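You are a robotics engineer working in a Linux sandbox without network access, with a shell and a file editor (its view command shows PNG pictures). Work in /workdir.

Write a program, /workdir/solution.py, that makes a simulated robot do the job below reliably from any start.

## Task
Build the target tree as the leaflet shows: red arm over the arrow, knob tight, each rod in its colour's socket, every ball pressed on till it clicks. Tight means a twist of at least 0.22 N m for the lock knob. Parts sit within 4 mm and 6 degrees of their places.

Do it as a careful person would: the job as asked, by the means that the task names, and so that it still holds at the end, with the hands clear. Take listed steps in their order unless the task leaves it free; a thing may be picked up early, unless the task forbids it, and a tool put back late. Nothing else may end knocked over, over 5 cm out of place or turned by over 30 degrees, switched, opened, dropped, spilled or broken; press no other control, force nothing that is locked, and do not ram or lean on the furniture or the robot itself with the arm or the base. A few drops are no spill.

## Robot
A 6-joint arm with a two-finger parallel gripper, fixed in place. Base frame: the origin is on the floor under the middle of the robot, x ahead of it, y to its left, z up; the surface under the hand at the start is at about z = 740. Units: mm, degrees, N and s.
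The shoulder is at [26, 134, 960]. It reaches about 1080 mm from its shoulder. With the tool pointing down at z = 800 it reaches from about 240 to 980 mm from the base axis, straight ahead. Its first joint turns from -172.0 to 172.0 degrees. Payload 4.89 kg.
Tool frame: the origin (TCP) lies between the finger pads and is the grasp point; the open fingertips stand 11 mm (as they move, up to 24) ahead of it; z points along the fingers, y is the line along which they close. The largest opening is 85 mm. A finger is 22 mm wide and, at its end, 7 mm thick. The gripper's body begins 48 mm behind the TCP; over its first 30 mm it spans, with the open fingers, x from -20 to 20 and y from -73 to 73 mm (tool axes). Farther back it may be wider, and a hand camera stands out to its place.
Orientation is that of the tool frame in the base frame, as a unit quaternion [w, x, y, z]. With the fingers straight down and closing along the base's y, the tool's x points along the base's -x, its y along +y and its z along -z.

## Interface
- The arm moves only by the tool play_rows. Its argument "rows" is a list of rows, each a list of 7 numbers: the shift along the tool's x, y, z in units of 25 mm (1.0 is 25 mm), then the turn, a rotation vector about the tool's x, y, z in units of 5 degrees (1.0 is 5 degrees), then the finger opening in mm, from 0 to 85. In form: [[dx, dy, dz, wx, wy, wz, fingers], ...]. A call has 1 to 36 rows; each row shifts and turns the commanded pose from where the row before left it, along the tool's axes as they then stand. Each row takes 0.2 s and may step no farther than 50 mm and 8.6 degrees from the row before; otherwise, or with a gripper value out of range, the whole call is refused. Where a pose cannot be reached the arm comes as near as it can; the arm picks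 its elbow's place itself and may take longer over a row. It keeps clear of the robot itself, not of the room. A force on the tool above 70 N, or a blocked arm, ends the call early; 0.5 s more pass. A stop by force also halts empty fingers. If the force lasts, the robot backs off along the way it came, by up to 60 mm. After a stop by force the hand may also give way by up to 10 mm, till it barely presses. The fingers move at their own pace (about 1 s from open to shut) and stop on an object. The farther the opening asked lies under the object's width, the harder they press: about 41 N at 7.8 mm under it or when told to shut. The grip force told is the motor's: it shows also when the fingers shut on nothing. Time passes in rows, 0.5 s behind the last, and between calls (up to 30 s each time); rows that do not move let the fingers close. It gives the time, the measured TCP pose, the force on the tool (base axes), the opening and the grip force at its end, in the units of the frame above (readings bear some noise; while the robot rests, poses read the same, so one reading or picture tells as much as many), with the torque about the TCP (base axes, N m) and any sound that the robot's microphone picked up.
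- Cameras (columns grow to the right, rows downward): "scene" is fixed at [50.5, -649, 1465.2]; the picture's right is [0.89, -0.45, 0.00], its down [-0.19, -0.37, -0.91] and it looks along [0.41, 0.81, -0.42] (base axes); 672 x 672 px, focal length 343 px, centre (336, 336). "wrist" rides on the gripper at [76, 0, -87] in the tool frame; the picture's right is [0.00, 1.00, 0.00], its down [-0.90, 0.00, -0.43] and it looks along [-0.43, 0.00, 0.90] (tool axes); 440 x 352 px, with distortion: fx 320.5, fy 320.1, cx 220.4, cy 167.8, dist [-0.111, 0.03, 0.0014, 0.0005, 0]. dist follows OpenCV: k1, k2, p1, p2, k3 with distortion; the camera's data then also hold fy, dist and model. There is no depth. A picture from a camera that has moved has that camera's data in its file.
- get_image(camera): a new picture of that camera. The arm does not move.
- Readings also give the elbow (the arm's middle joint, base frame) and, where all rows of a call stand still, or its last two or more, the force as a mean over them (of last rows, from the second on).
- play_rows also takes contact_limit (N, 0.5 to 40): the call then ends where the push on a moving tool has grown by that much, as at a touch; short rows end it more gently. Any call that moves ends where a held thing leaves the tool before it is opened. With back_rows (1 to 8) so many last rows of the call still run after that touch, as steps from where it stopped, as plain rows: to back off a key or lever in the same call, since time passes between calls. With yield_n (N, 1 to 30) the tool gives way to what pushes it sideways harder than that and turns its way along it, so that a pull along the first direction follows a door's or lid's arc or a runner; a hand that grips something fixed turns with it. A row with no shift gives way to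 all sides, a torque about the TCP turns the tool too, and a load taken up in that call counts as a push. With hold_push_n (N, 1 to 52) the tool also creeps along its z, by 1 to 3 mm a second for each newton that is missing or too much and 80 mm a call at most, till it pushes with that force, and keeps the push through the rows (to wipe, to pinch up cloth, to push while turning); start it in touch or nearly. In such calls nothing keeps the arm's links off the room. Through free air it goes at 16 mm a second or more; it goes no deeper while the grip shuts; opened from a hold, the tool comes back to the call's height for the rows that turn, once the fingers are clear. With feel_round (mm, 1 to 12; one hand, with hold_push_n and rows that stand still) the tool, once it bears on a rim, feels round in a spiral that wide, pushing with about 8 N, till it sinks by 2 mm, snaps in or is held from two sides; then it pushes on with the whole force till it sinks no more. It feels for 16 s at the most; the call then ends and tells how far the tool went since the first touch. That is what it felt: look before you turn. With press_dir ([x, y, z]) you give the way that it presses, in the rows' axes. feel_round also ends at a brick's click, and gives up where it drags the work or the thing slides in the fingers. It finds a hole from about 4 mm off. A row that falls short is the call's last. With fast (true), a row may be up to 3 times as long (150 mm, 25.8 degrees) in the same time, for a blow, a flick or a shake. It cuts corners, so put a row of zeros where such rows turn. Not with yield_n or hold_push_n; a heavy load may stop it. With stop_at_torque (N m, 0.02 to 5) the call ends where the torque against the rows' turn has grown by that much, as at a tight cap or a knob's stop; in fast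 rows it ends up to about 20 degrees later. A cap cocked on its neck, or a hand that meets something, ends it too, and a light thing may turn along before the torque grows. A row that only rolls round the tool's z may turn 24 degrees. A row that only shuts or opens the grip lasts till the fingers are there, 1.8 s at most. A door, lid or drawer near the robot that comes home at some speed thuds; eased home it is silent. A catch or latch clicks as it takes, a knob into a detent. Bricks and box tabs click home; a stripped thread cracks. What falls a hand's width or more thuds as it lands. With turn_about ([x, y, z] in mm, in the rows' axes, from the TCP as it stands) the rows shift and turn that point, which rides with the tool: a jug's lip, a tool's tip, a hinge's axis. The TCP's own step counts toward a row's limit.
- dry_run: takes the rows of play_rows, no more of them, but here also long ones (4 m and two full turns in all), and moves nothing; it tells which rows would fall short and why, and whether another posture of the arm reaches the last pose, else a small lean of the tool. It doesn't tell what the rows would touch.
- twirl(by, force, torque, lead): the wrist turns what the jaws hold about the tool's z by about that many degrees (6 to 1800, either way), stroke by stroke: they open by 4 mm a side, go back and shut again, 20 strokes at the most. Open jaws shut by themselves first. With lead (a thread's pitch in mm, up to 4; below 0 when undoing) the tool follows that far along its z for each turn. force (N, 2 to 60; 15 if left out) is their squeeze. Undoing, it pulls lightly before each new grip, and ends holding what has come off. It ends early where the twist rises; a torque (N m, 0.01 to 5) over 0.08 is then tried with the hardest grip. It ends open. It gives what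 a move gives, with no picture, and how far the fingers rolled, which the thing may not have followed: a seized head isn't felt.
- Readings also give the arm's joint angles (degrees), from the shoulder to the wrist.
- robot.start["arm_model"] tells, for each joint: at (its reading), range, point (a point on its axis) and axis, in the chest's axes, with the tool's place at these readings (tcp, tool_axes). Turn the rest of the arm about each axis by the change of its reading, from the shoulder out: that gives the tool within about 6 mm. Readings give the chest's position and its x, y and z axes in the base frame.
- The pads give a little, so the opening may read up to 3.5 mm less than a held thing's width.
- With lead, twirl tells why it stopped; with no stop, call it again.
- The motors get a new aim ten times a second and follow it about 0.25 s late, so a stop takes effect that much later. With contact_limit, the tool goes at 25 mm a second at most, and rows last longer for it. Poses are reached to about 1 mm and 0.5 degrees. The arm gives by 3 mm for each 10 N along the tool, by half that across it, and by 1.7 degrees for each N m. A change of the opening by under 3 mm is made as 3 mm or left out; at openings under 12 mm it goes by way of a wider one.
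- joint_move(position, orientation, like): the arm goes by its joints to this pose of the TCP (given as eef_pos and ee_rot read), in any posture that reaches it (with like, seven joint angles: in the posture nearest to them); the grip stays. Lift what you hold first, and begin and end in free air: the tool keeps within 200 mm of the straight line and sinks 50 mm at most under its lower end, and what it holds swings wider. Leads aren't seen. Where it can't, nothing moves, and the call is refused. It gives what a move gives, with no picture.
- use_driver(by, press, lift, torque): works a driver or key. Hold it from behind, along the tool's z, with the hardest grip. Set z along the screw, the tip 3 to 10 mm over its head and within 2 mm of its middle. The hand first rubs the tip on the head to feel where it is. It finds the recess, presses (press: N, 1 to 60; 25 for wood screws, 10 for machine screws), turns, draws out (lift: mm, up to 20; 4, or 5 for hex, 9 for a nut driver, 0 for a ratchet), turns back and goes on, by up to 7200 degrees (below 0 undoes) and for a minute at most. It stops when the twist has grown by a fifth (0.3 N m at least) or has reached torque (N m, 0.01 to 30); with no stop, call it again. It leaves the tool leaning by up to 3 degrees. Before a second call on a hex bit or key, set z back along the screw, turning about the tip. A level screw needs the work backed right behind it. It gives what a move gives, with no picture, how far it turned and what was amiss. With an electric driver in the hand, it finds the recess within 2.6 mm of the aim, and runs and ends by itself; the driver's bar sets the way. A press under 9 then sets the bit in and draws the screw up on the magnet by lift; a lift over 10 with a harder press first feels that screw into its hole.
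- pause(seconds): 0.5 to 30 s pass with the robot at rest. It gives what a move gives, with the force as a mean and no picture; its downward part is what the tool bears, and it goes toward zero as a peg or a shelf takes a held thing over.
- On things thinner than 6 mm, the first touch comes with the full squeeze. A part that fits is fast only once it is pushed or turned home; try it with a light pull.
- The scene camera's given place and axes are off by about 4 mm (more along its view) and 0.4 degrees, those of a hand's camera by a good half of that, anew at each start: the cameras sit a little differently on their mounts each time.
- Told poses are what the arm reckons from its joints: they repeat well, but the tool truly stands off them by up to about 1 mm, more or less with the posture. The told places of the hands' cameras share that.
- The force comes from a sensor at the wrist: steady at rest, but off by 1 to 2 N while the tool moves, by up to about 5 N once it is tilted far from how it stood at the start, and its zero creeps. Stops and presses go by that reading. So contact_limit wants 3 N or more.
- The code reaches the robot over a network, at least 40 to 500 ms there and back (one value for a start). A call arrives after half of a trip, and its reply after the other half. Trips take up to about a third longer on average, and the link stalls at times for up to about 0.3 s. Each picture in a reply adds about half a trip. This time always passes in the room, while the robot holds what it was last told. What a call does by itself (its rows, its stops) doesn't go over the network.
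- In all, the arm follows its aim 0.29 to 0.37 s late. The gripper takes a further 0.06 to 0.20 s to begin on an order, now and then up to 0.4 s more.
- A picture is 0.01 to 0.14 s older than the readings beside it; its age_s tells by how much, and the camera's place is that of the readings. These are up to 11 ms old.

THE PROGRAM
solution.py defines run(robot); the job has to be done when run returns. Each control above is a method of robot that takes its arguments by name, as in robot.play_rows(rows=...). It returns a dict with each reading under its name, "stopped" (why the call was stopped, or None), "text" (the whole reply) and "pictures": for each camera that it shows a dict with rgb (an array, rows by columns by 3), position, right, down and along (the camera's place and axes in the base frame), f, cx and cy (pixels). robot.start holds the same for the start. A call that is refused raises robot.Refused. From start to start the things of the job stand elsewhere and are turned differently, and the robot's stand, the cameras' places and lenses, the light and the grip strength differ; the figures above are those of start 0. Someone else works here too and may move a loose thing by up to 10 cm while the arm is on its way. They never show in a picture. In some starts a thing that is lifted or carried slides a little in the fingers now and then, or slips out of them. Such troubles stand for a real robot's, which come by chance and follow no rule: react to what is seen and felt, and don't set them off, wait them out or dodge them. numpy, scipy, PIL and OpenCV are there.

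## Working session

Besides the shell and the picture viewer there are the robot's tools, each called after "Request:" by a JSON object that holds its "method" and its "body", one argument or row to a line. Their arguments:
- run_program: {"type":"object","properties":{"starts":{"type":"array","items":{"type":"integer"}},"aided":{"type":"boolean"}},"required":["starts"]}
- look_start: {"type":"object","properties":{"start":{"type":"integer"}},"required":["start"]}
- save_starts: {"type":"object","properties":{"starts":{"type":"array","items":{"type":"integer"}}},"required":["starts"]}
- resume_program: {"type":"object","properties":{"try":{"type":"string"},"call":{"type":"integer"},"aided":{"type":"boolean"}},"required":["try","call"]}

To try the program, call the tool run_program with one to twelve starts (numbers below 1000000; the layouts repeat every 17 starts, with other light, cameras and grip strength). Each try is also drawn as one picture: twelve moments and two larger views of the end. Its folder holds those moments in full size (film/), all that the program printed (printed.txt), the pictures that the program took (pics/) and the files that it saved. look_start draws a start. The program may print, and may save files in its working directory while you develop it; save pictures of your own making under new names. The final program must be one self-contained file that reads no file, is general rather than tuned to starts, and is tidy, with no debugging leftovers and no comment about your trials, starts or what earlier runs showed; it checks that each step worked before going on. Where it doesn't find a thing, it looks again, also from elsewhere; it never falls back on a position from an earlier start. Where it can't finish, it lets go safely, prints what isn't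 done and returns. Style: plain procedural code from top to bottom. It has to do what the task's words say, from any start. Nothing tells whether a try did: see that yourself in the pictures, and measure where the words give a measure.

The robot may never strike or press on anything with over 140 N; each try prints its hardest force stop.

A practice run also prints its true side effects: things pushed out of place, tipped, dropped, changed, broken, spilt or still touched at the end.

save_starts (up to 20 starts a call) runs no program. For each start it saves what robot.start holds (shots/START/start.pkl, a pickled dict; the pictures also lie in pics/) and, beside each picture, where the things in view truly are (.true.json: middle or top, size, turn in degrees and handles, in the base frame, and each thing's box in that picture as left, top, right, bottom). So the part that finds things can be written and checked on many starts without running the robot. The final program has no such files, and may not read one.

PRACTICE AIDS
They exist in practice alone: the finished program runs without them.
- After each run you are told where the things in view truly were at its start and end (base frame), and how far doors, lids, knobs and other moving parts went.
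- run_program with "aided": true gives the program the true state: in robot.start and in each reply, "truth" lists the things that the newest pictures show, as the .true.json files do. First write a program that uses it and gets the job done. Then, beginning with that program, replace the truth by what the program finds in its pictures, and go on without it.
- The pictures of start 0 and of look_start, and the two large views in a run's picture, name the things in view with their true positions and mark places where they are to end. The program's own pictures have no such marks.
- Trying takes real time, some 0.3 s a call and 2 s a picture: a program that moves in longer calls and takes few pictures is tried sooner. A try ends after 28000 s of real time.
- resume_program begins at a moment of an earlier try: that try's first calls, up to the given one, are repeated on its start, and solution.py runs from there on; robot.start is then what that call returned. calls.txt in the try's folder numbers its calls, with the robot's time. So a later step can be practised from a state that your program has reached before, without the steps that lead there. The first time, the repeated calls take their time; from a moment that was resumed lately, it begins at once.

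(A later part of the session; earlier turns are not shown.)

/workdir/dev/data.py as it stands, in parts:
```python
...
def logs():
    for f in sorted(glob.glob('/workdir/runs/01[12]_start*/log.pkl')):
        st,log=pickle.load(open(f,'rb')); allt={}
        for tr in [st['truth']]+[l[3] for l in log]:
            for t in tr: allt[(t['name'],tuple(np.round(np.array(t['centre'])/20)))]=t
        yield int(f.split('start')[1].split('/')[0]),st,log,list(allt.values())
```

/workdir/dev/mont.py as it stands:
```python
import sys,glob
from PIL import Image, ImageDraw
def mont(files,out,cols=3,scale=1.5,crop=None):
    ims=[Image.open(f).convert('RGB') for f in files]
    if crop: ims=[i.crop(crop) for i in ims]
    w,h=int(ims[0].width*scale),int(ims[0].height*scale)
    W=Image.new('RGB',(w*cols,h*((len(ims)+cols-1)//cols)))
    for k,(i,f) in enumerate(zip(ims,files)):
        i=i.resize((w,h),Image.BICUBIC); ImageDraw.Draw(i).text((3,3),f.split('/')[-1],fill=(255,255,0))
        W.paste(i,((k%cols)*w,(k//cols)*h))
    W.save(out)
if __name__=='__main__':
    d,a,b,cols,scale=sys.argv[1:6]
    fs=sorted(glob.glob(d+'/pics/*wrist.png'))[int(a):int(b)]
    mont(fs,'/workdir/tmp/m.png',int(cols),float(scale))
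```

View /workdir/tmp/a.png

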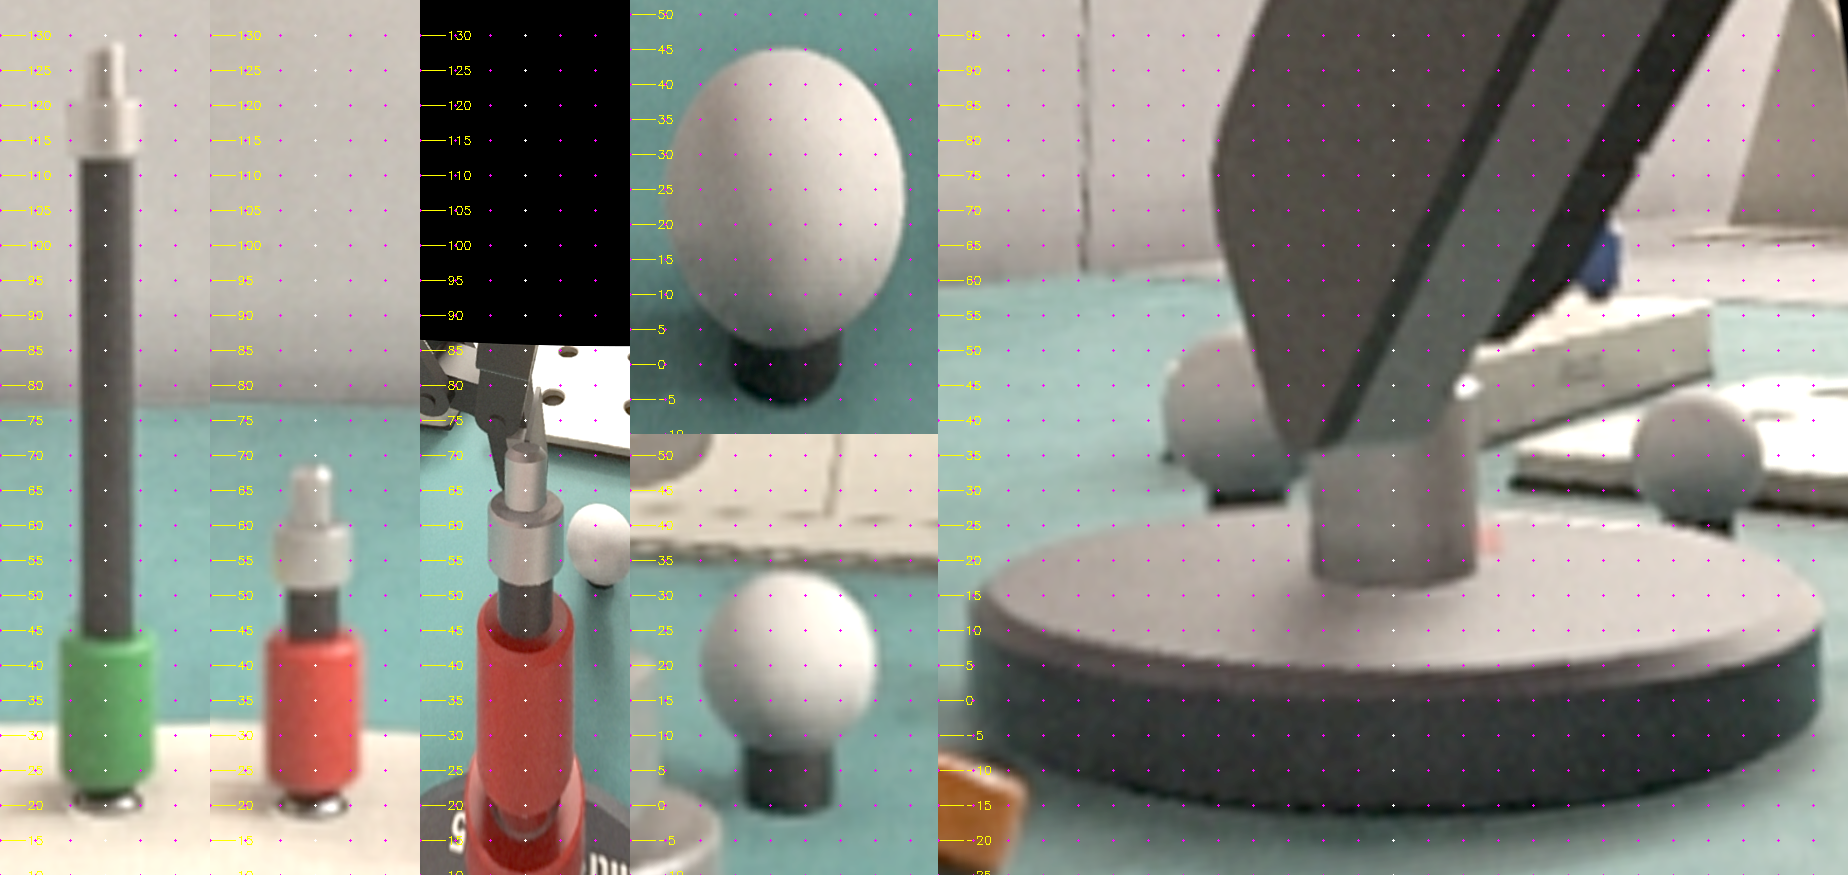

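```bash
cd /workdir && ls -la . dev runs | head -120
```

```text
.:
total 44
drwxr-xr-x  8 agent agent 4096 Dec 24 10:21 .
drwxr-xr-x 22 root  root  4096 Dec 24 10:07 ..
drwxr-xr-x  2 agent agent 4096 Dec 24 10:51 dev
drwxr-xr-x  2 agent agent 4096 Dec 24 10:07 pics
drwxr-xr-x 26 agent agent 4096 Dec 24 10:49 runs
drwxr-xr-x 19 agent agent 4096 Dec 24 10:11 shots
-rw-r--r--  1 agent agent 6142 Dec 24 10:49 solution.py
drwxr-xr-x  3 agent agent 4096 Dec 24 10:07 start0
drwxr-xr-x  2 agent agent 4096 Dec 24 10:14 tmp

dev:
total 76
drwxr-xr-x 2 agent agent 4096 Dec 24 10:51 .
drwxr-xr-x 8 agent agent 4096 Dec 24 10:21 ..
-rw-r--r-- 1 agent agent 3650 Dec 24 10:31 base.py
-rw-r--r-- 1 agent agent 1963 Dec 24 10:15 cam.py
-rw-r--r-- 1 agent agent 2473 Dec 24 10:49 collect.py
-rw-r--r-- 1 agent agent  384 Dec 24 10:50 data.py
-rw-r--r-- 1 agent agent 1020 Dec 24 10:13 explore1.py
-rw-r--r-- 1 agent agent  754 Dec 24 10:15 explore2.py
-rw-r--r-- 1 agent agent 1810 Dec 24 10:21 explore3.py
-rw-r--r-- 1 agent agent  926 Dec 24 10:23 explore4.py
-rw-r--r-- 1 agent agent  693 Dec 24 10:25 explore5.py
-rw-r--r-- 1 agent agent  586 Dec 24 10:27 explore6.py
-rw-r--r-- 1 agent agent 1704 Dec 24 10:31 explore7.py
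-rw-r--r-- 1 agent agent 1980 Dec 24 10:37 explore8.py
-rw-r--r-- 1 agent agent 4257 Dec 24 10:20 hubfit.py
-rw-r--r-- 1 agent agent  703 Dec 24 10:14 mont.py
-rw-r--r-- 1 agent agent 1564 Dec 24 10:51 t_col.py
-rw-r--r-- 1 agent agent 1073 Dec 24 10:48 t_table.py

runs:
total 104
drwxr-xr-x 26 agent agent 4096 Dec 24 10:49 .
drwxr-xr-x  8 agent agent 4096 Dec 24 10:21 ..
drwxr-xr-x  3 agent agent 4096 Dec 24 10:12 002_start4
drwxr-xr-x  4 agent agent 4096 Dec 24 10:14 003_start4
drwxr-xr-x  4 agent agent 4096 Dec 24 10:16 004_start4
drwxr-xr-x  4 agent agent 4096 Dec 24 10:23 005_start4
drwxr-xr-x  4 agent agent 4096 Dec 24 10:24 006_start4
drwxr-xr-x  4 agent agent 4096 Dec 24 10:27 007_start4
drwxr-xr-x  4 agent agent 4096 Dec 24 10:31 008_start4
drwxr-xr-x  4 agent agent 4096 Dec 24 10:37 009_start4
drwxr-xr-x  4 agent agent 4096 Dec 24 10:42 010_start4
drwxr-xr-x  4 agent agent 4096 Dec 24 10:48 011_start17
drwxr-xr-x  4 agent agent 4096 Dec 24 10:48 011_start18
drwxr-xr-x  4 agent agent 4096 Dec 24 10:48 011_start19
drwxr-xr-x  4 agent agent 4096 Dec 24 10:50 012_start20
drwxr-xr-x  4 agent agent 4096 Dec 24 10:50 012_start21
drwxr-xr-x  4 agent agent 4096 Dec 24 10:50 012_start22
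drwxr-xr-x  4 agent agent 4096 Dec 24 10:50 012_start23
drwxr-xr-x  4 agent agent 4096 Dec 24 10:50 012_start24
drwxr-xr-x  4 agent agent 4096 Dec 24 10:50 012_start25
drwxr-xr-x  4 agent agent 4096 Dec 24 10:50 012_start26
drwxr-xr-x  4 agent agent 4096 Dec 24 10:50 012_start28
drwxr-xr-x  4 agent agent 4096 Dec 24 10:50 012_start29
drwxr-xr-x  4 agent agent 4096 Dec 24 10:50 012_start31
drwxr-xr-x  4 agent agent 4096 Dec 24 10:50 012_start32
drwxr-xr-x  4 agent agent 4096 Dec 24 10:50 012_start33
```

```bash
cd /workdir && cat dev/base.py dev/cam.py dev/data.py dev/collect.py dev/hubfit.py
```

```text
import numpy as np, cv2, pickle
from scipy.spatial.transform import Rotation as Rot

def unit(v):
    v=np.asarray(v,float); return v/np.linalg.norm(v)
def rot_of(r):
    w,x,y,z=r['ee_rot']; return Rot.from_quat([x,y,z,w]).as_matrix()
def frame(z,xhint):
    z=unit(z); x=np.asarray(xhint,float); x=unit(x-z*(x@z)); return np.column_stack([x,np.cross(z,x),z])
def down(yaw):
    a=np.radians(yaw); return frame([0,0,-1],[-np.cos(a),-np.sin(a),0])
def rows_to(p0,R0,p1,R1,g,step=45,turn=8):
    rv=Rot.from_matrix(R0.T@R1).as_rotvec()
    n=int(max(1,np.ceil(np.linalg.norm(p1-p0)/step),np.ceil(np.degrees(np.linalg.norm(rv))/turn)))
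    rows=[];R=R0
    for i in range(n):
        rows.append(list(R.T@(p1-p0)/n/25)+list(np.degrees(rv)/n/5)+[g])
        R=R@Rot.from_rotvec(rv/n).as_matrix()
    return [[float(x) for x in r] for r in rows]
class S: pass
def go(robot,p,R,g=85,**k):
    p=np.array(p,float)
    rows=rows_to(np.array(S.r['eef_pos']),rot_of(S.r),p,R,g,step=k.pop('step',45))
    while rows:
        S.r=robot.play_rows(rows=rows[:36],**k); rows=rows[36:]
        if S.r['stopped']: break
    e=np.array(S.r['eef_pos'])-p
    print('go',np.round(p,1),'err',np.round(e,1),round(np.degrees(Rot.from_matrix(R.T@rot_of(S.r)).magnitude()),2),S.r['stopped'],S.r['ft_force'],S.r['opening'],S.r['clock'], list(S.r.get('pictures',{})))
    return S.r
CAM=np.array([76,0,-87.]); ALONG=np.array([-0.43,0,0.9028])
def cam_pose(target,dist,az,el):
    # camera looks at target along azimuth az, el degrees under the horizon
    a,e=np.radians([az,el])
    al=np.array([np.cos(a)*np.cos(e),np.sin(a)*np.cos(e),-np.sin(e)])
    return al
def look(robot,target,dist,az,el,g=85,flip=False):
    al=cam_pose(target,dist,az,el)
    a=np.radians(az); h=np.array([np.cos(a),np.sin(a),0])
    t=np.radians(el+25.47) if not flip else np.radians(el-25.47)
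    z=h*np.cos(t)+np.array([0,0,-np.sin(t)])
    xv=-(h*np.sin(t)+np.array([0,0,np.cos(t)]))
    if flip: xv=-xv
    R=frame(z,xv)
    p=np.array(target,float)-al*dist-R@CAM
    go(robot,p,R,g)
    return robot.get_image(camera='wrist')

def sync(r):
    S.r=r; S.p=np.array(r['eef_pos']); S.R=rot_of(r)
def extra(r):
    keys=('clock','eef_pos','ee_rot','ft_force','wrist_torque','opening','grip_force','joint angles','elbow','joints allow','chest')
    return ' | '.join(l for l in r['text'].split('\n') if not l.startswith(keys))
def rep(tag,r):
    print(tag,r['eef_pos'],'F',r['ft_force'],'T',r['wrist_torque'],'o',r['opening'],r['grip_force'],'t',r['clock'],extra(r)[:330])
def mv(robot,p,R=None,g=None,step=45,quiet=False,**k):
    p=np.array(p,float); R=S.R if R is None else R
    if g is not None: S.g=g
    rows=rows_to(S.p,S.R,p,R,S.g,step=step)
    while rows:
        S.r=robot.play_rows(rows=rows[:36],**k); rows=rows[36:]
        if S.r['stopped']: break
    if S.r['stopped'] or 'hold_push_n' in k: sync(S.r)
    else: S.p,S.R=p,R
    if not quiet or S.r['stopped']: rep('mv',S.r)
    return S.r
def grip(robot,g):
    S.g=g; S.r=robot.play_rows(rows=[[0,0,0,0,0,0,g]]); rep('grip',S.r)
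def T(robot,name,cam='wrist'):
    r=robot.get_image(camera=cam)
    for t in r['truth']:
        if any(n in t['name'] for n in name.split(',')): print('   TRUE',t['name'],t['centre'],t['yaw'],t['tilt'],t['foot_top_z'],{k:v for k,v in t.items() if k not in('name','centre','yaw','tilt','foot_top_z','size','box')})
def feel(robot,F,rad=4,n=4,**k):
    r=robot.play_rows(rows=[[0,0,0,0,0,0,S.g]]*n,hold_push_n=F,feel_round=rad,**k); sync(r); rep('feel',r); return r
def push(robot,F,n=8,**k):
    r=robot.play_rows(rows=[[0,0,0,0,0,0,S.g]]*n,hold_push_n=F,**k); sync(r); rep('push%g'%F,r); return r
import numpy as np, json, cv2, glob
from PIL import Image
from scipy.spatial.transform import Rotation as Rot
def load(f):
    c=json.load(open(f.replace('.png','.json')))
    for k in ('position','right','down','along'): c[k]=np.array(c[k],float)
    c['rgb']=np.array(Image.open(f).convert('RGB')); return c
def axes(c): return np.column_stack([c['right'],c['down'],c['along']])
def K(c): return np.array([[c['f'],0,c['cx']],[0,c.get('fy',c['f']),c['cy']],[0,0,1.]])
def proj(c,P):
    q=(np.asarray(P,float)-c['position'])@axes(c)
    x,y=q[...,0]/q[...,2],q[...,1]/q[...,2]
    k1,k2,p1,p2,k3=c.get('dist',[0]*5); r2=x*x+y*y; s=1+k1*r2+k2*r2*r2+k3*r2**3
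    return np.stack([c['f']*(x*s+2*p1*x*y+p2*(r2+2*x*x))+c['cx'],c.get('fy',c['f'])*(y*s+p1*(r2+2*y*y)+2*p2*x*y)+c['cy']],-1)
def ray(c,uv):
    uv=np.asarray(uv,float)
    n=cv2.undistortPointsIter(uv.reshape(-1,1,2),K(c),np.array(c.get('dist',[0.]*5),float),None,None,(3,30,1e-9)).reshape(uv.shape)
    d=np.concatenate([n,np.ones(n.shape[:-1]+(1,))],-1)@axes(c).T
    return d/np.linalg.norm(d,axis=-1,keepdims=True)
def onz(c,uv,z):
    d=ray(c,uv); return c['position']+d*((z-c['position'][2])/d[...,2:])
def sideview(c,base,axis=(0,0,1),w=40,h0=-5,h1=95,s=8):
    # resample the picture on the plane through the axis that faces the camera
    axis=np.array(axis,float); v=np.array(base)-c['position']; e=np.cross(v,axis); e/=np.linalg.norm(e)
    X,Y=np.meshgrid(np.arange(-w*s,w*s)/s,h1-np.arange((h1-h0)*s)/s)
    uv=proj(c,np.array(base)+X[...,None]*e+Y[...,None]*axis).astype(np.float32)
    im=cv2.remap(c['rgb'],uv[...,0],uv[...,1],cv2.INTER_CUBIC)
    im=np.clip(255*(im/255.)**0.7*1.1,0,255).astype(np.uint8)
    for h in range(int(np.ceil(h0/5))*5,h1,5):
        y=int((h1-h)*s); cv2.line(im,(0,y),(25,y),(255,255,0),1); cv2.putText(im,str(h),(27,y+4),0,0.4,(255,255,0))
        for x in range(-w,w,5): cv2.circle(im,(int((x+w)*s),y),1,(255,0,255) if x else (255,255,255),-1)
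    return im
import pickle,glob,numpy as np
def logs():
    for f in sorted(glob.glob('/workdir/runs/01[12]_start*/log.pkl')):
        st,log=pickle.load(open(f,'rb')); allt={}
        for tr in [st['truth']]+[l[3] for l in log]:
            for t in tr: allt[(t['name'],tuple(np.round(np.array(t['centre'])/20)))]=t
        yield int(f.split('start')[1].split('/')[0]),st,log,list(allt.values())
def run(robot):
    S.r=robot.start
    c=robot.start['pictures']['scene']
    rgb=cv2.GaussianBlur(c['rgb'],(0,0),1).astype(float)+2
    rg=np.log(rgb[...,0]/rgb[...,1]); bg=np.log(rgb[...,2]/rgb[...,1])
    teal=(rg<-0.2)&(abs(bg)<0.25)&(rgb[...,1]>30)
    m0=np.median(rg[teal]),np.median(bg[teal])
    teal=(rg<m0[0]+0.25)&(abs(bg-m0[1])<0.08)&(rgb[...,1]>30)
    n,l,st,_=cv2.connectedComponentsWithStats(cv2.morphologyEx(teal.astype(np.uint8),cv2.MORPH_OPEN,np.ones((3,3))))
    v,u=np.nonzero(l==1+st[1:,4].argmax())
    d=c['along']+np.outer((u-c['cx'])/c['f'],c['right'])+np.outer((v-c['cy'])/c['f'],c['down'])
    P=c['position']+d*((740-c['position'][2])/d[:,2:])
    hull=cv2.convexHull(P[:,:2].astype(np.float32))
    log=[]; things={}
    def snap(tag):
        r=robot.get_image(camera='wrist'); log.append((tag,r['pictures']['wrist'],{k:v for k,v in S.r.items() if k not in('pictures','truth')},r['truth']))
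        return r['truth']
    base=np.array([60,0.])
    cen,size,ang=cv2.minAreaRect(hull); cen=np.array(cen)
    if size[0]>size[1]: size=size[::-1]; ang+=90
    e=np.array([np.cos(np.radians(ang)),np.sin(np.radians(ang))])
    if e@cen<0: e=-e
    left=np.array([-e[1],e[0]]); az=np.degrees(np.arctan2(e[1],e[0]))
    for k,v in enumerate((60,290)):
        for u in np.linspace(-1,1,4)[::1 if k else -1]*(size[1]/2-200):
            q=cen+e*(v-size[0]/2)+left*u
            q=base+unit(q-base)*min(np.linalg.norm(q-base),800)
            go(robot,np.r_[q,1080],down(az)); snap('survey')
    truth=log[0][3]
    allt={}
    for _,_,_,tr in log:
        for t in tr: allt[(t['name'],tuple(t['centre']))]=t
    for t in sorted(allt.values(),key=lambda t:np.arctan2(t['centre'][1],t['centre'][0])):
        if t['name'] in('five-arm hub','lock knob','target tree foot','green target rod','large target ball'):
            q=np.array(t['centre'][:2]); az=np.degrees(np.arctan2(*(q-base)[::-1])); e=unit(q-base)
            q=q-e*max(0,np.linalg.norm(q-base)-860)
            go(robot,np.r_[q,960],down(az)); 
            if 'hub' in t['name']:
                snap('hub')
                for dy,z in ((-70,860),(0,840),(70,860)):
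                    go(robot,np.r_[q,z],down(az+dy)); snap('hub')
                go(robot,np.r_[q,960],down(az))
            else:
                go(robot,np.r_[q,920 if 'rod' in t['name'] else 900],down(az),45); snap(t['name']); go(robot,np.r_[q,960],down(az))
    pickle.dump((robot.start,log),open('log.pkl','wb'))
from cam import *
from scipy.optimize import least_squares
from scipy.ndimage import map_coordinates
import sys
fs=[f'../runs/003_start4/pics/{n:03d}_wrist.png' for n in (20,22,25,27,30)]+[f'../runs/004_start4/pics/{n:03d}_wrist.png' for n in (18,22,25,27)]
cs=[load(f) for f in fs]
def adj(c,h):
    A=axes(c); d=dict(c); d['position']=c['position']+A@h[:3]
    B=A@Rot.from_rotvec(np.radians(h[3:])).as_matrix(); d['right'],d['down'],d['along']=B.T; return d
def circle(cen,n,r,t):
    a=np.cross(n,[0.3,0.5,0.1]); a/=np.linalg.norm(a); b=np.cross(n,a)
    return cen+r*(np.cos(t)[:,None]*a+np.sin(t)[:,None]*b), np.cos(t)[:,None]*a+np.sin(t)[:,None]*b
# p: hand-eye 6, x,y,yaw, drum r, drum z, hole r, ring r, bore r, ring h,  per socket (r,z,tilt,daz)
p0=np.r_[[-2.5,1,0,0,0,0],350,431,27,15,30,4.2,8.5,4.3,7,np.tile([49,29,30,0],5)]
def curves(p,c,pre=None):
    out=[];t=np.linspace(0,2*np.pi,48,endpoint=False)
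    o=np.array([p[6],p[7],740]);Z=np.array([0,0,1.])
    def add(cen,n,r,sel):
        P,N=circle(cen,n,r,t); v=c['position']-P; v/=np.linalg.norm(v,axis=1)[:,None]
        out.append((P,N,sel(v@n,(v*N).sum(1))))
    add(o+Z*p[10],Z,p[9],lambda a,b:(b<-0.1)|(a>0.97)); add(o+Z*p[10],Z,p[11],lambda a,b:a>0.5)
    for k in range(5):
        r,z,ti,da=p[15+4*k:19+4*k]; a=np.radians(p[8]+72*k+da); e=np.array([np.cos(a),np.sin(a),0]); ti=np.radians(ti)
        n=e*np.sin(ti)+Z*np.cos(ti); m=o+e*r+Z*z
        add(m,n,p[12],lambda a,b:(b*a<-0.02)); add(m,n,p[13],lambda a,b:(a>0.4)&(b>-0.1)); add(m-n*p[14],n,p[12],lambda a,b:(b>0.05)&(a>-0.1))
    return [np.concatenate([q[i] for q in out]) for i in range(3)]

def rings(c):
    h=cv2.cvtColor(c['rgb'],cv2.COLOR_RGB2HSV).astype(int); H,Sa,V=h[...,0]*2,h[...,1],h[...,2]
    ms=[(H<10)|(H>345),(H>205)&(H<250),(H>36)&(H<60),(H>100)&(H<145),(H>=12)&(H<32)]
    out=[]
    for k,m in enumerate(ms):
        a=np.radians(27+72*k); g=proj(c,[350+48*np.cos(a),431+48*np.sin(a),767])
        n,l,st,ce=cv2.connectedComponentsWithStats((m&(Sa>115)&(V>35)).astype(np.uint8))
        j=min((i for i in range(1,n) if st[i,4]>80),key=lambda i:np.linalg.norm(ce[i]-g))
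        M=cv2.moments(cv2.convexHull(np.argwhere(l==j)[:,::-1].astype(np.int32))); out.append([M['m10']/M['m00'],M['m01']/M['m00']])
    return np.array(out)
U=[rings(c) for c in cs]
def r0(x): return np.concatenate([(proj(adj(c,x[:6]),x[6:].reshape(5,3))-u).ravel() for c,u in zip(cs,U)]+[x[:3]/2,x[3:6]/0.2])
s=least_squares(r0,np.r_[np.zeros(6),np.tile([350,431,767.],5)],loss='soft_l1',f_scale=0.5); X=s.x[6:].reshape(5,3); m=X.mean(0)
np.set_printoptions(suppress=True)
print(s.x[:6].round(2),m,np.linalg.norm((X-m)[:,:2],axis=1),X[:,2],np.degrees(np.arctan2(*(X-m)[:,1::-1].T)),np.median(abs(s.fun)))
p0[:6]=s.x[:6];p0[6:8]=m[:2];p0[15::4]=np.linalg.norm((X-m)[:,:2],axis=1)+1.7;p0[16::4]=X[:,2]-740+3;p0[9]=16;p0[10]=31
p=p0.copy()
for it,w in enumerate([3,3,2,2,1.5,1.5,1.5]):
    obs=[]
    for c in cs:
        d=adj(c,p[:6]); P,N,s=curves(p,d); uv=proj(d,P)
        Pn=P.reshape(-1,48,3); T=proj(d,np.roll(Pn,1,1).reshape(-1,3))-proj(d,np.roll(Pn,-1,1).reshape(-1,3)); n=T[:,::-1]*[1,-1]; n/=np.linalg.norm(n,axis=1)[:,None]
        k=np.arange(-w-1,w+1.01,0.25); q=uv[:,None]+n[:,None]*k[:,None]
        pr=np.stack([map_coordinates(c['rgb'][...,i].astype(float),[q[...,1],q[...,0]],order=3) for i in range(3)],-1)
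        g=np.linalg.norm(pr[:,4:]-pr[:,:-4],axis=2); j=g.argmax(1); ok=s&(g.max(1)>12)&(j>0)&(j<g.shape[1]-1)
        obs.append((ok,n,uv+n*k[j+2][:,None]))
    def res(p):
        r=[]
        for c,(ok,n,m) in zip(cs,obs):
            d=adj(c,p[:6]); P=curves(p,d)[0]; r.append(((proj(d,P[ok])-m[ok])*n[ok]).sum(1))
        return np.concatenate(r+[p[:3]/2,p[3:6]/0.2,[p[18::4].sum()*10]])
    s=least_squares(res,p,loss='cauchy',f_scale=0.7); p=s.x
    print(w,np.round(p[:15],2),np.median(abs(s.fun)))
print(np.round(p[15:].reshape(5,4),2))
ims=[]
for c in cs[:9]:
    d=adj(c,p[:6]); P,N,s=curves(p,d); uv=proj(d,P[s]); im=cv2.resize(c['rgb'][40:280,90:350],None,fx=2.5,fy=2.5,interpolation=cv2.INTER_CUBIC)
    for u,v in (uv-[90,40]+0.5)*2.5-0.5: im[int(round(v))%600,int(round(u))%650]=255
    ims.append(im)
Image.fromarray(np.vstack([np.hstack(ims[i:i+3]) for i in (3,6)])).save('../tmp/a.png')
```

View /workdir/start0/pics/000_scene.png

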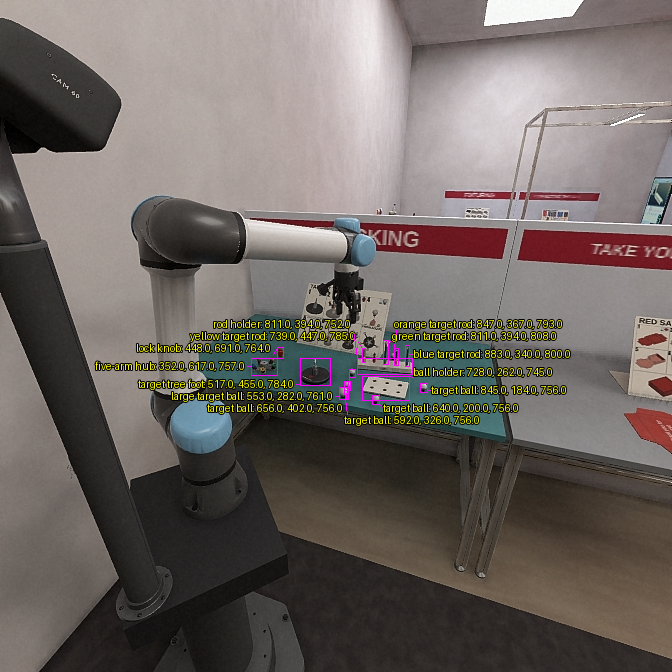

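```bash
cd /workdir && python3 dev/mont.py 012_start20 0 100 4 1 ; ls runs/012_start20 runs/012_start20/pics | head -60; python3 -c "
import sys; sys.path.insert(0,'dev')
from data import *
for s,st,log,tr in logs():
    if s==20:
        for t in tr: print(t)
        print(st['arm_model'])
        print({k:v for k,v in log[0][1].items() if k!='rgb'})
        print(log[0][2])
"
```

```text
runs/012_start20:
calls.txt
film
film.png
log.pkl
pics
printed.txt
solution.py

runs/012_start20/pics:
000_scene.json
000_scene.png
000_wrist.json
000_wrist.png
002_wrist.json
002_wrist.png
004_wrist.json
004_wrist.png
007_wrist.json
007_wrist.png
009_wrist.json
009_wrist.png
011_wrist.json
011_wrist.png
014_wrist.json
014_wrist.png
016_wrist.json
016_wrist.png
019_wrist.json
019_wrist.png
023_wrist.json
023_wrist.png
027_wrist.json
027_wrist.png
032_wrist.json
032_wrist.png
037_wrist.json
037_wrist.png
041_wrist.json
041_wrist.png
043_wrist.json
043_wrist.png
046_wrist.json
046_wrist.png
048_wrist.json
048_wrist.png
{'name': 'target tree foot', 'centre': [522.0, 447.0, 784.0], 'size': [120.0, 120.0, 87.0], 'yaw': 77.0, 'tilt': 0, 'foot_top_z': [740.0, 827.0]}
{'name': 'five-arm hub', 'centre': [383.0, 674.0, 757.0], 'size': [108.0, 104.0, 33.0], 'yaw': -56.0, 'tilt': 0, 'foot_top_z': [740.0, 773.0]}
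{'name': 'red target rod', 'centre': [861.0, 309.0, 778.0], 'size': [14.0, 14.0, 68.0], 'yaw': -40.0, 'tilt': 0, 'foot_top_z': [744.0, 812.0]}
{'name': 'blue target rod', 'centre': [965.0, 222.0, 800.0], 'size': [14.0, 14.0, 113.0], 'yaw': -40.0, 'tilt': 0, 'foot_top_z': [744.0, 857.0]}
{'name': 'yellow target rod', 'centre': [826.0, 337.0, 785.0], 'size': [14.0, 14.0, 83.0], 'yaw': -40.0, 'tilt': 0, 'foot_top_z': [744.0, 827.0]}
{'name': 'green target rod', 'centre': [896.0, 280.0, 808.0], 'size': [14.0, 14.0, 128.0], 'yaw': -40.0, 'tilt': 0, 'foot_top_z': [744.0, 872.0]}
{'name': 'orange target rod', 'centre': [930.0, 251.0, 793.0], 'size': [14.0, 14.0, 98.0], 'yaw': -40.0, 'tilt': 0, 'foot_top_z': [744.0, 842.0]}
{'name': 'lock knob', 'centre': [710.0, 539.0, 764.0], 'size': [28.0, 28.0, 48.0], 'yaw': -131.0, 'tilt': 0, 'foot_top_z': [740.0, 788.0]}
{'name': 'target ball', 'centre': [632.0, 284.0, 756.0], 'size': [25.0, 25.0, 32.0], 'yaw': -90.0, 'tilt': 0, 'foot_top_z': [740.0, 772.0]}
{'name': 'target ball', 'centre': [916.0, 92.0, 756.0], 'size': [25.0, 25.0, 32.0], 'yaw': -5.0, 'tilt': 0, 'foot_top_z': [740.0, 772.0]}
{'name': 'target ball', 'centre': [670.0, 166.0, 756.0], 'size': [25.0, 25.0, 32.0], 'yaw': 148.0, 'tilt': 0, 'foot_top_z': [740.0, 772.0]}
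{'name': 'target ball', 'centre': [714.0, 437.0, 756.0], 'size': [25.0, 25.0, 32.0], 'yaw': -113.0, 'tilt': 0, 'foot_top_z': [740.0, 772.0]}
{'name': 'large target ball', 'centre': [749.0, 99.0, 761.0], 'size': [34.0, 34.0, 41.0], 'yaw': 132.0, 'tilt': 0, 'foot_top_z': [740.0, 781.0]}
{'name': 'target ball', 'centre': [996.0, 454.0, 756.0], 'size': [25.0, 25.0, 32.0], 'yaw': 32.0, 'tilt': 0, 'foot_top_z': [740.0, 772.0]}
{'name': 'ball holder', 'centre': [764.0, 226.0, 745.0], 'size': [160.0, 110.0, 10.0], 'yaw': -45.0, 'tilt': 0, 'foot_top_z': [740.0, 750.0]}
{'name': 'rod holder', 'centre': [896.0, 280.0, 752.0], 'size': [230.0, 60.0, 24.0], 'yaw': -40.0, 'tilt': 0, 'foot_top_z': [740.0, 764.0]}
{'name': 'target tree leaflet', 'centre': [795.0, 657.0, 873.0], 'size': [420.0, 193.0, 265.0], 'yaw': -42.0, 'tilt': 0, 'foot_top_z': [740.0, 1005.0]}
{'at': [42.47, -12.68, 0.0, 109.14, 96.45, 89.98, 42.42], 'range': [[-170.0, 170.0], [-95.0, 112.0], [0.0, 0.0], [2.0, 164.0], [-66.0, 273.0], [-170.0, 170.0], [-175.0, 175.0]], 'point': [[60.0, 0.0, 0.0], [-33.2, 101.8, 0.0], [-33.2, 101.8, 0.0], [-13.6, -57.8, 414.6], [273.8, 205.2, 370.6], [188.0, 298.8, 370.6], [261.7, 366.4, 270.6]], 'axis': [[0.0, 0.0, 1.0], [-0.6752, 0.7376, 0.0], [0.0, 0.0, 0.0], [-0.6752, 0.7376, 0.0], [0.6752, -0.7376, 0.0], [-0.7376, -0.6752, 0.0001], [-0.0002, 0.0002, -1.0]], 'slides': [False, False, False, False, False, False, False], 'tcp': [261.7, 366.4, 128.5], 'tool_axes': [[-1.0, -0.0008, 0.0002], [-0.0008, 1.0, 0.0002], [-0.0002, 0.0002, -1.0]]}
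{'position': array([ 144.4,  551.2, 1167.3]), 'right': array([-7.154e-01,  6.987e-01,  4.000e-04]), 'down': array([0.6314, 0.6463, 0.4285]), 'along': array([ 0.2992,  0.3068, -0.9035]), 'f': 320.5, 'cx': 220.4, 'cy': 167.8, 'fy': 320.1, 'dist': array([-0.111 ,  0.03  ,  0.0014,  0.0005,  0.    ]), 'model': 'radial', 'age_s': 0.046}
{'stopped': None, 'text': "clock: 2.1\neef_pos: [197.2, 605.6, 1080.1]\nee_rot: [-0.001, -0.389, 0.921, 0.0]\nft_force: [0.1, -0.4, 0.0]\nwrist_torque: [0.05, 0.02, 0.0]\nopening: 85.0\ngrip_force: 0.2\njoint angles: [64.8, 16.0, 0.0, 80.7, 96.6, 90.0, 19.0]\nelbow: [104.1, 109.0, 1368.2]\njoints allow a turn about the tool's z of: [150.0, -190.0]\nchest position: [0.1, 0.1, 960.1]\nchest axes: [[1.0, 0.0001, 0.0], [-0.0001, 1.0, 0.0], [0.0, 0.0, 1.0]]", 'clock': 2.1, 'eef_pos': [197.2, 605.6, 1080.1], 'ee_rot': [-0.001, -0.389, 0.921, 0.0], 'ft_force': [0.1, -0.4, 0.0], 'wrist_torque': [0.05, 0.02, 0.0], 'opening': 85.0, 'grip_force': 0.2, 'joint angles': [64.8, 16.0, 0.0, 80.7, 96.6, 90.0, 19.0], 'elbow': [104.1, 109.0, 1368.2], "joints allow a turn about the tool's z of": [150.0, -190.0], 'chest position': [0.1, 0.1, 960.1], 'chest axes': [[1.0, 0.0001, 0.0], [-0.0001, 1.0, 0.0], [0.0, 0.0, 1.0]]}Traceback (most recent call last):
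  File "/workdir/dev/mont.py", line 15, in <module>
    mont(fs,'/workdir/tmp/m.png',int(cols),float(scale))
    ~~~~^^^^^^^^^^^^^^^^^^^^^^^^^^^^^^^^^^^^^^^^^^^^^^^^
  File "/workdir/dev/mont.py", line 6, in mont
    w,h=int(ims[0].width*scale),int(ims[0].height*scale)
            ~~~^^^
IndexError: list index out of range
```

```bash
cd /workdir && cat dev/mont.py && python3 dev/mont.py runs/012_start20 0 100 4 0.9
```

```text
import sys,glob
from PIL import Image, ImageDraw
def mont(files,out,cols=3,scale=1.5,crop=None):
    ims=[Image.open(f).convert('RGB') for f in files]
    if crop: ims=[i.crop(crop) for i in ims]
    w,h=int(ims[0].width*scale),int(ims[0].height*scale)
    W=Image.new('RGB',(w*cols,h*((len(ims)+cols-1)//cols)))
    for k,(i,f) in enumerate(zip(ims,files)):
        i=i.resize((w,h),Image.BICUBIC); ImageDraw.Draw(i).text((3,3),f.split('/')[-1],fill=(255,255,0))
        W.paste(i,((k%cols)*w,(k//cols)*h))
    W.save(out)
if __name__=='__main__':
    d,a,b,cols,scale=sys.argv[1:6]
    fs=sorted(glob.glob(d+'/pics/*wrist.png'))[int(a):int(b)]
    mont(fs,'/workdir/tmp/m.png',int(cols),float(scale))
```

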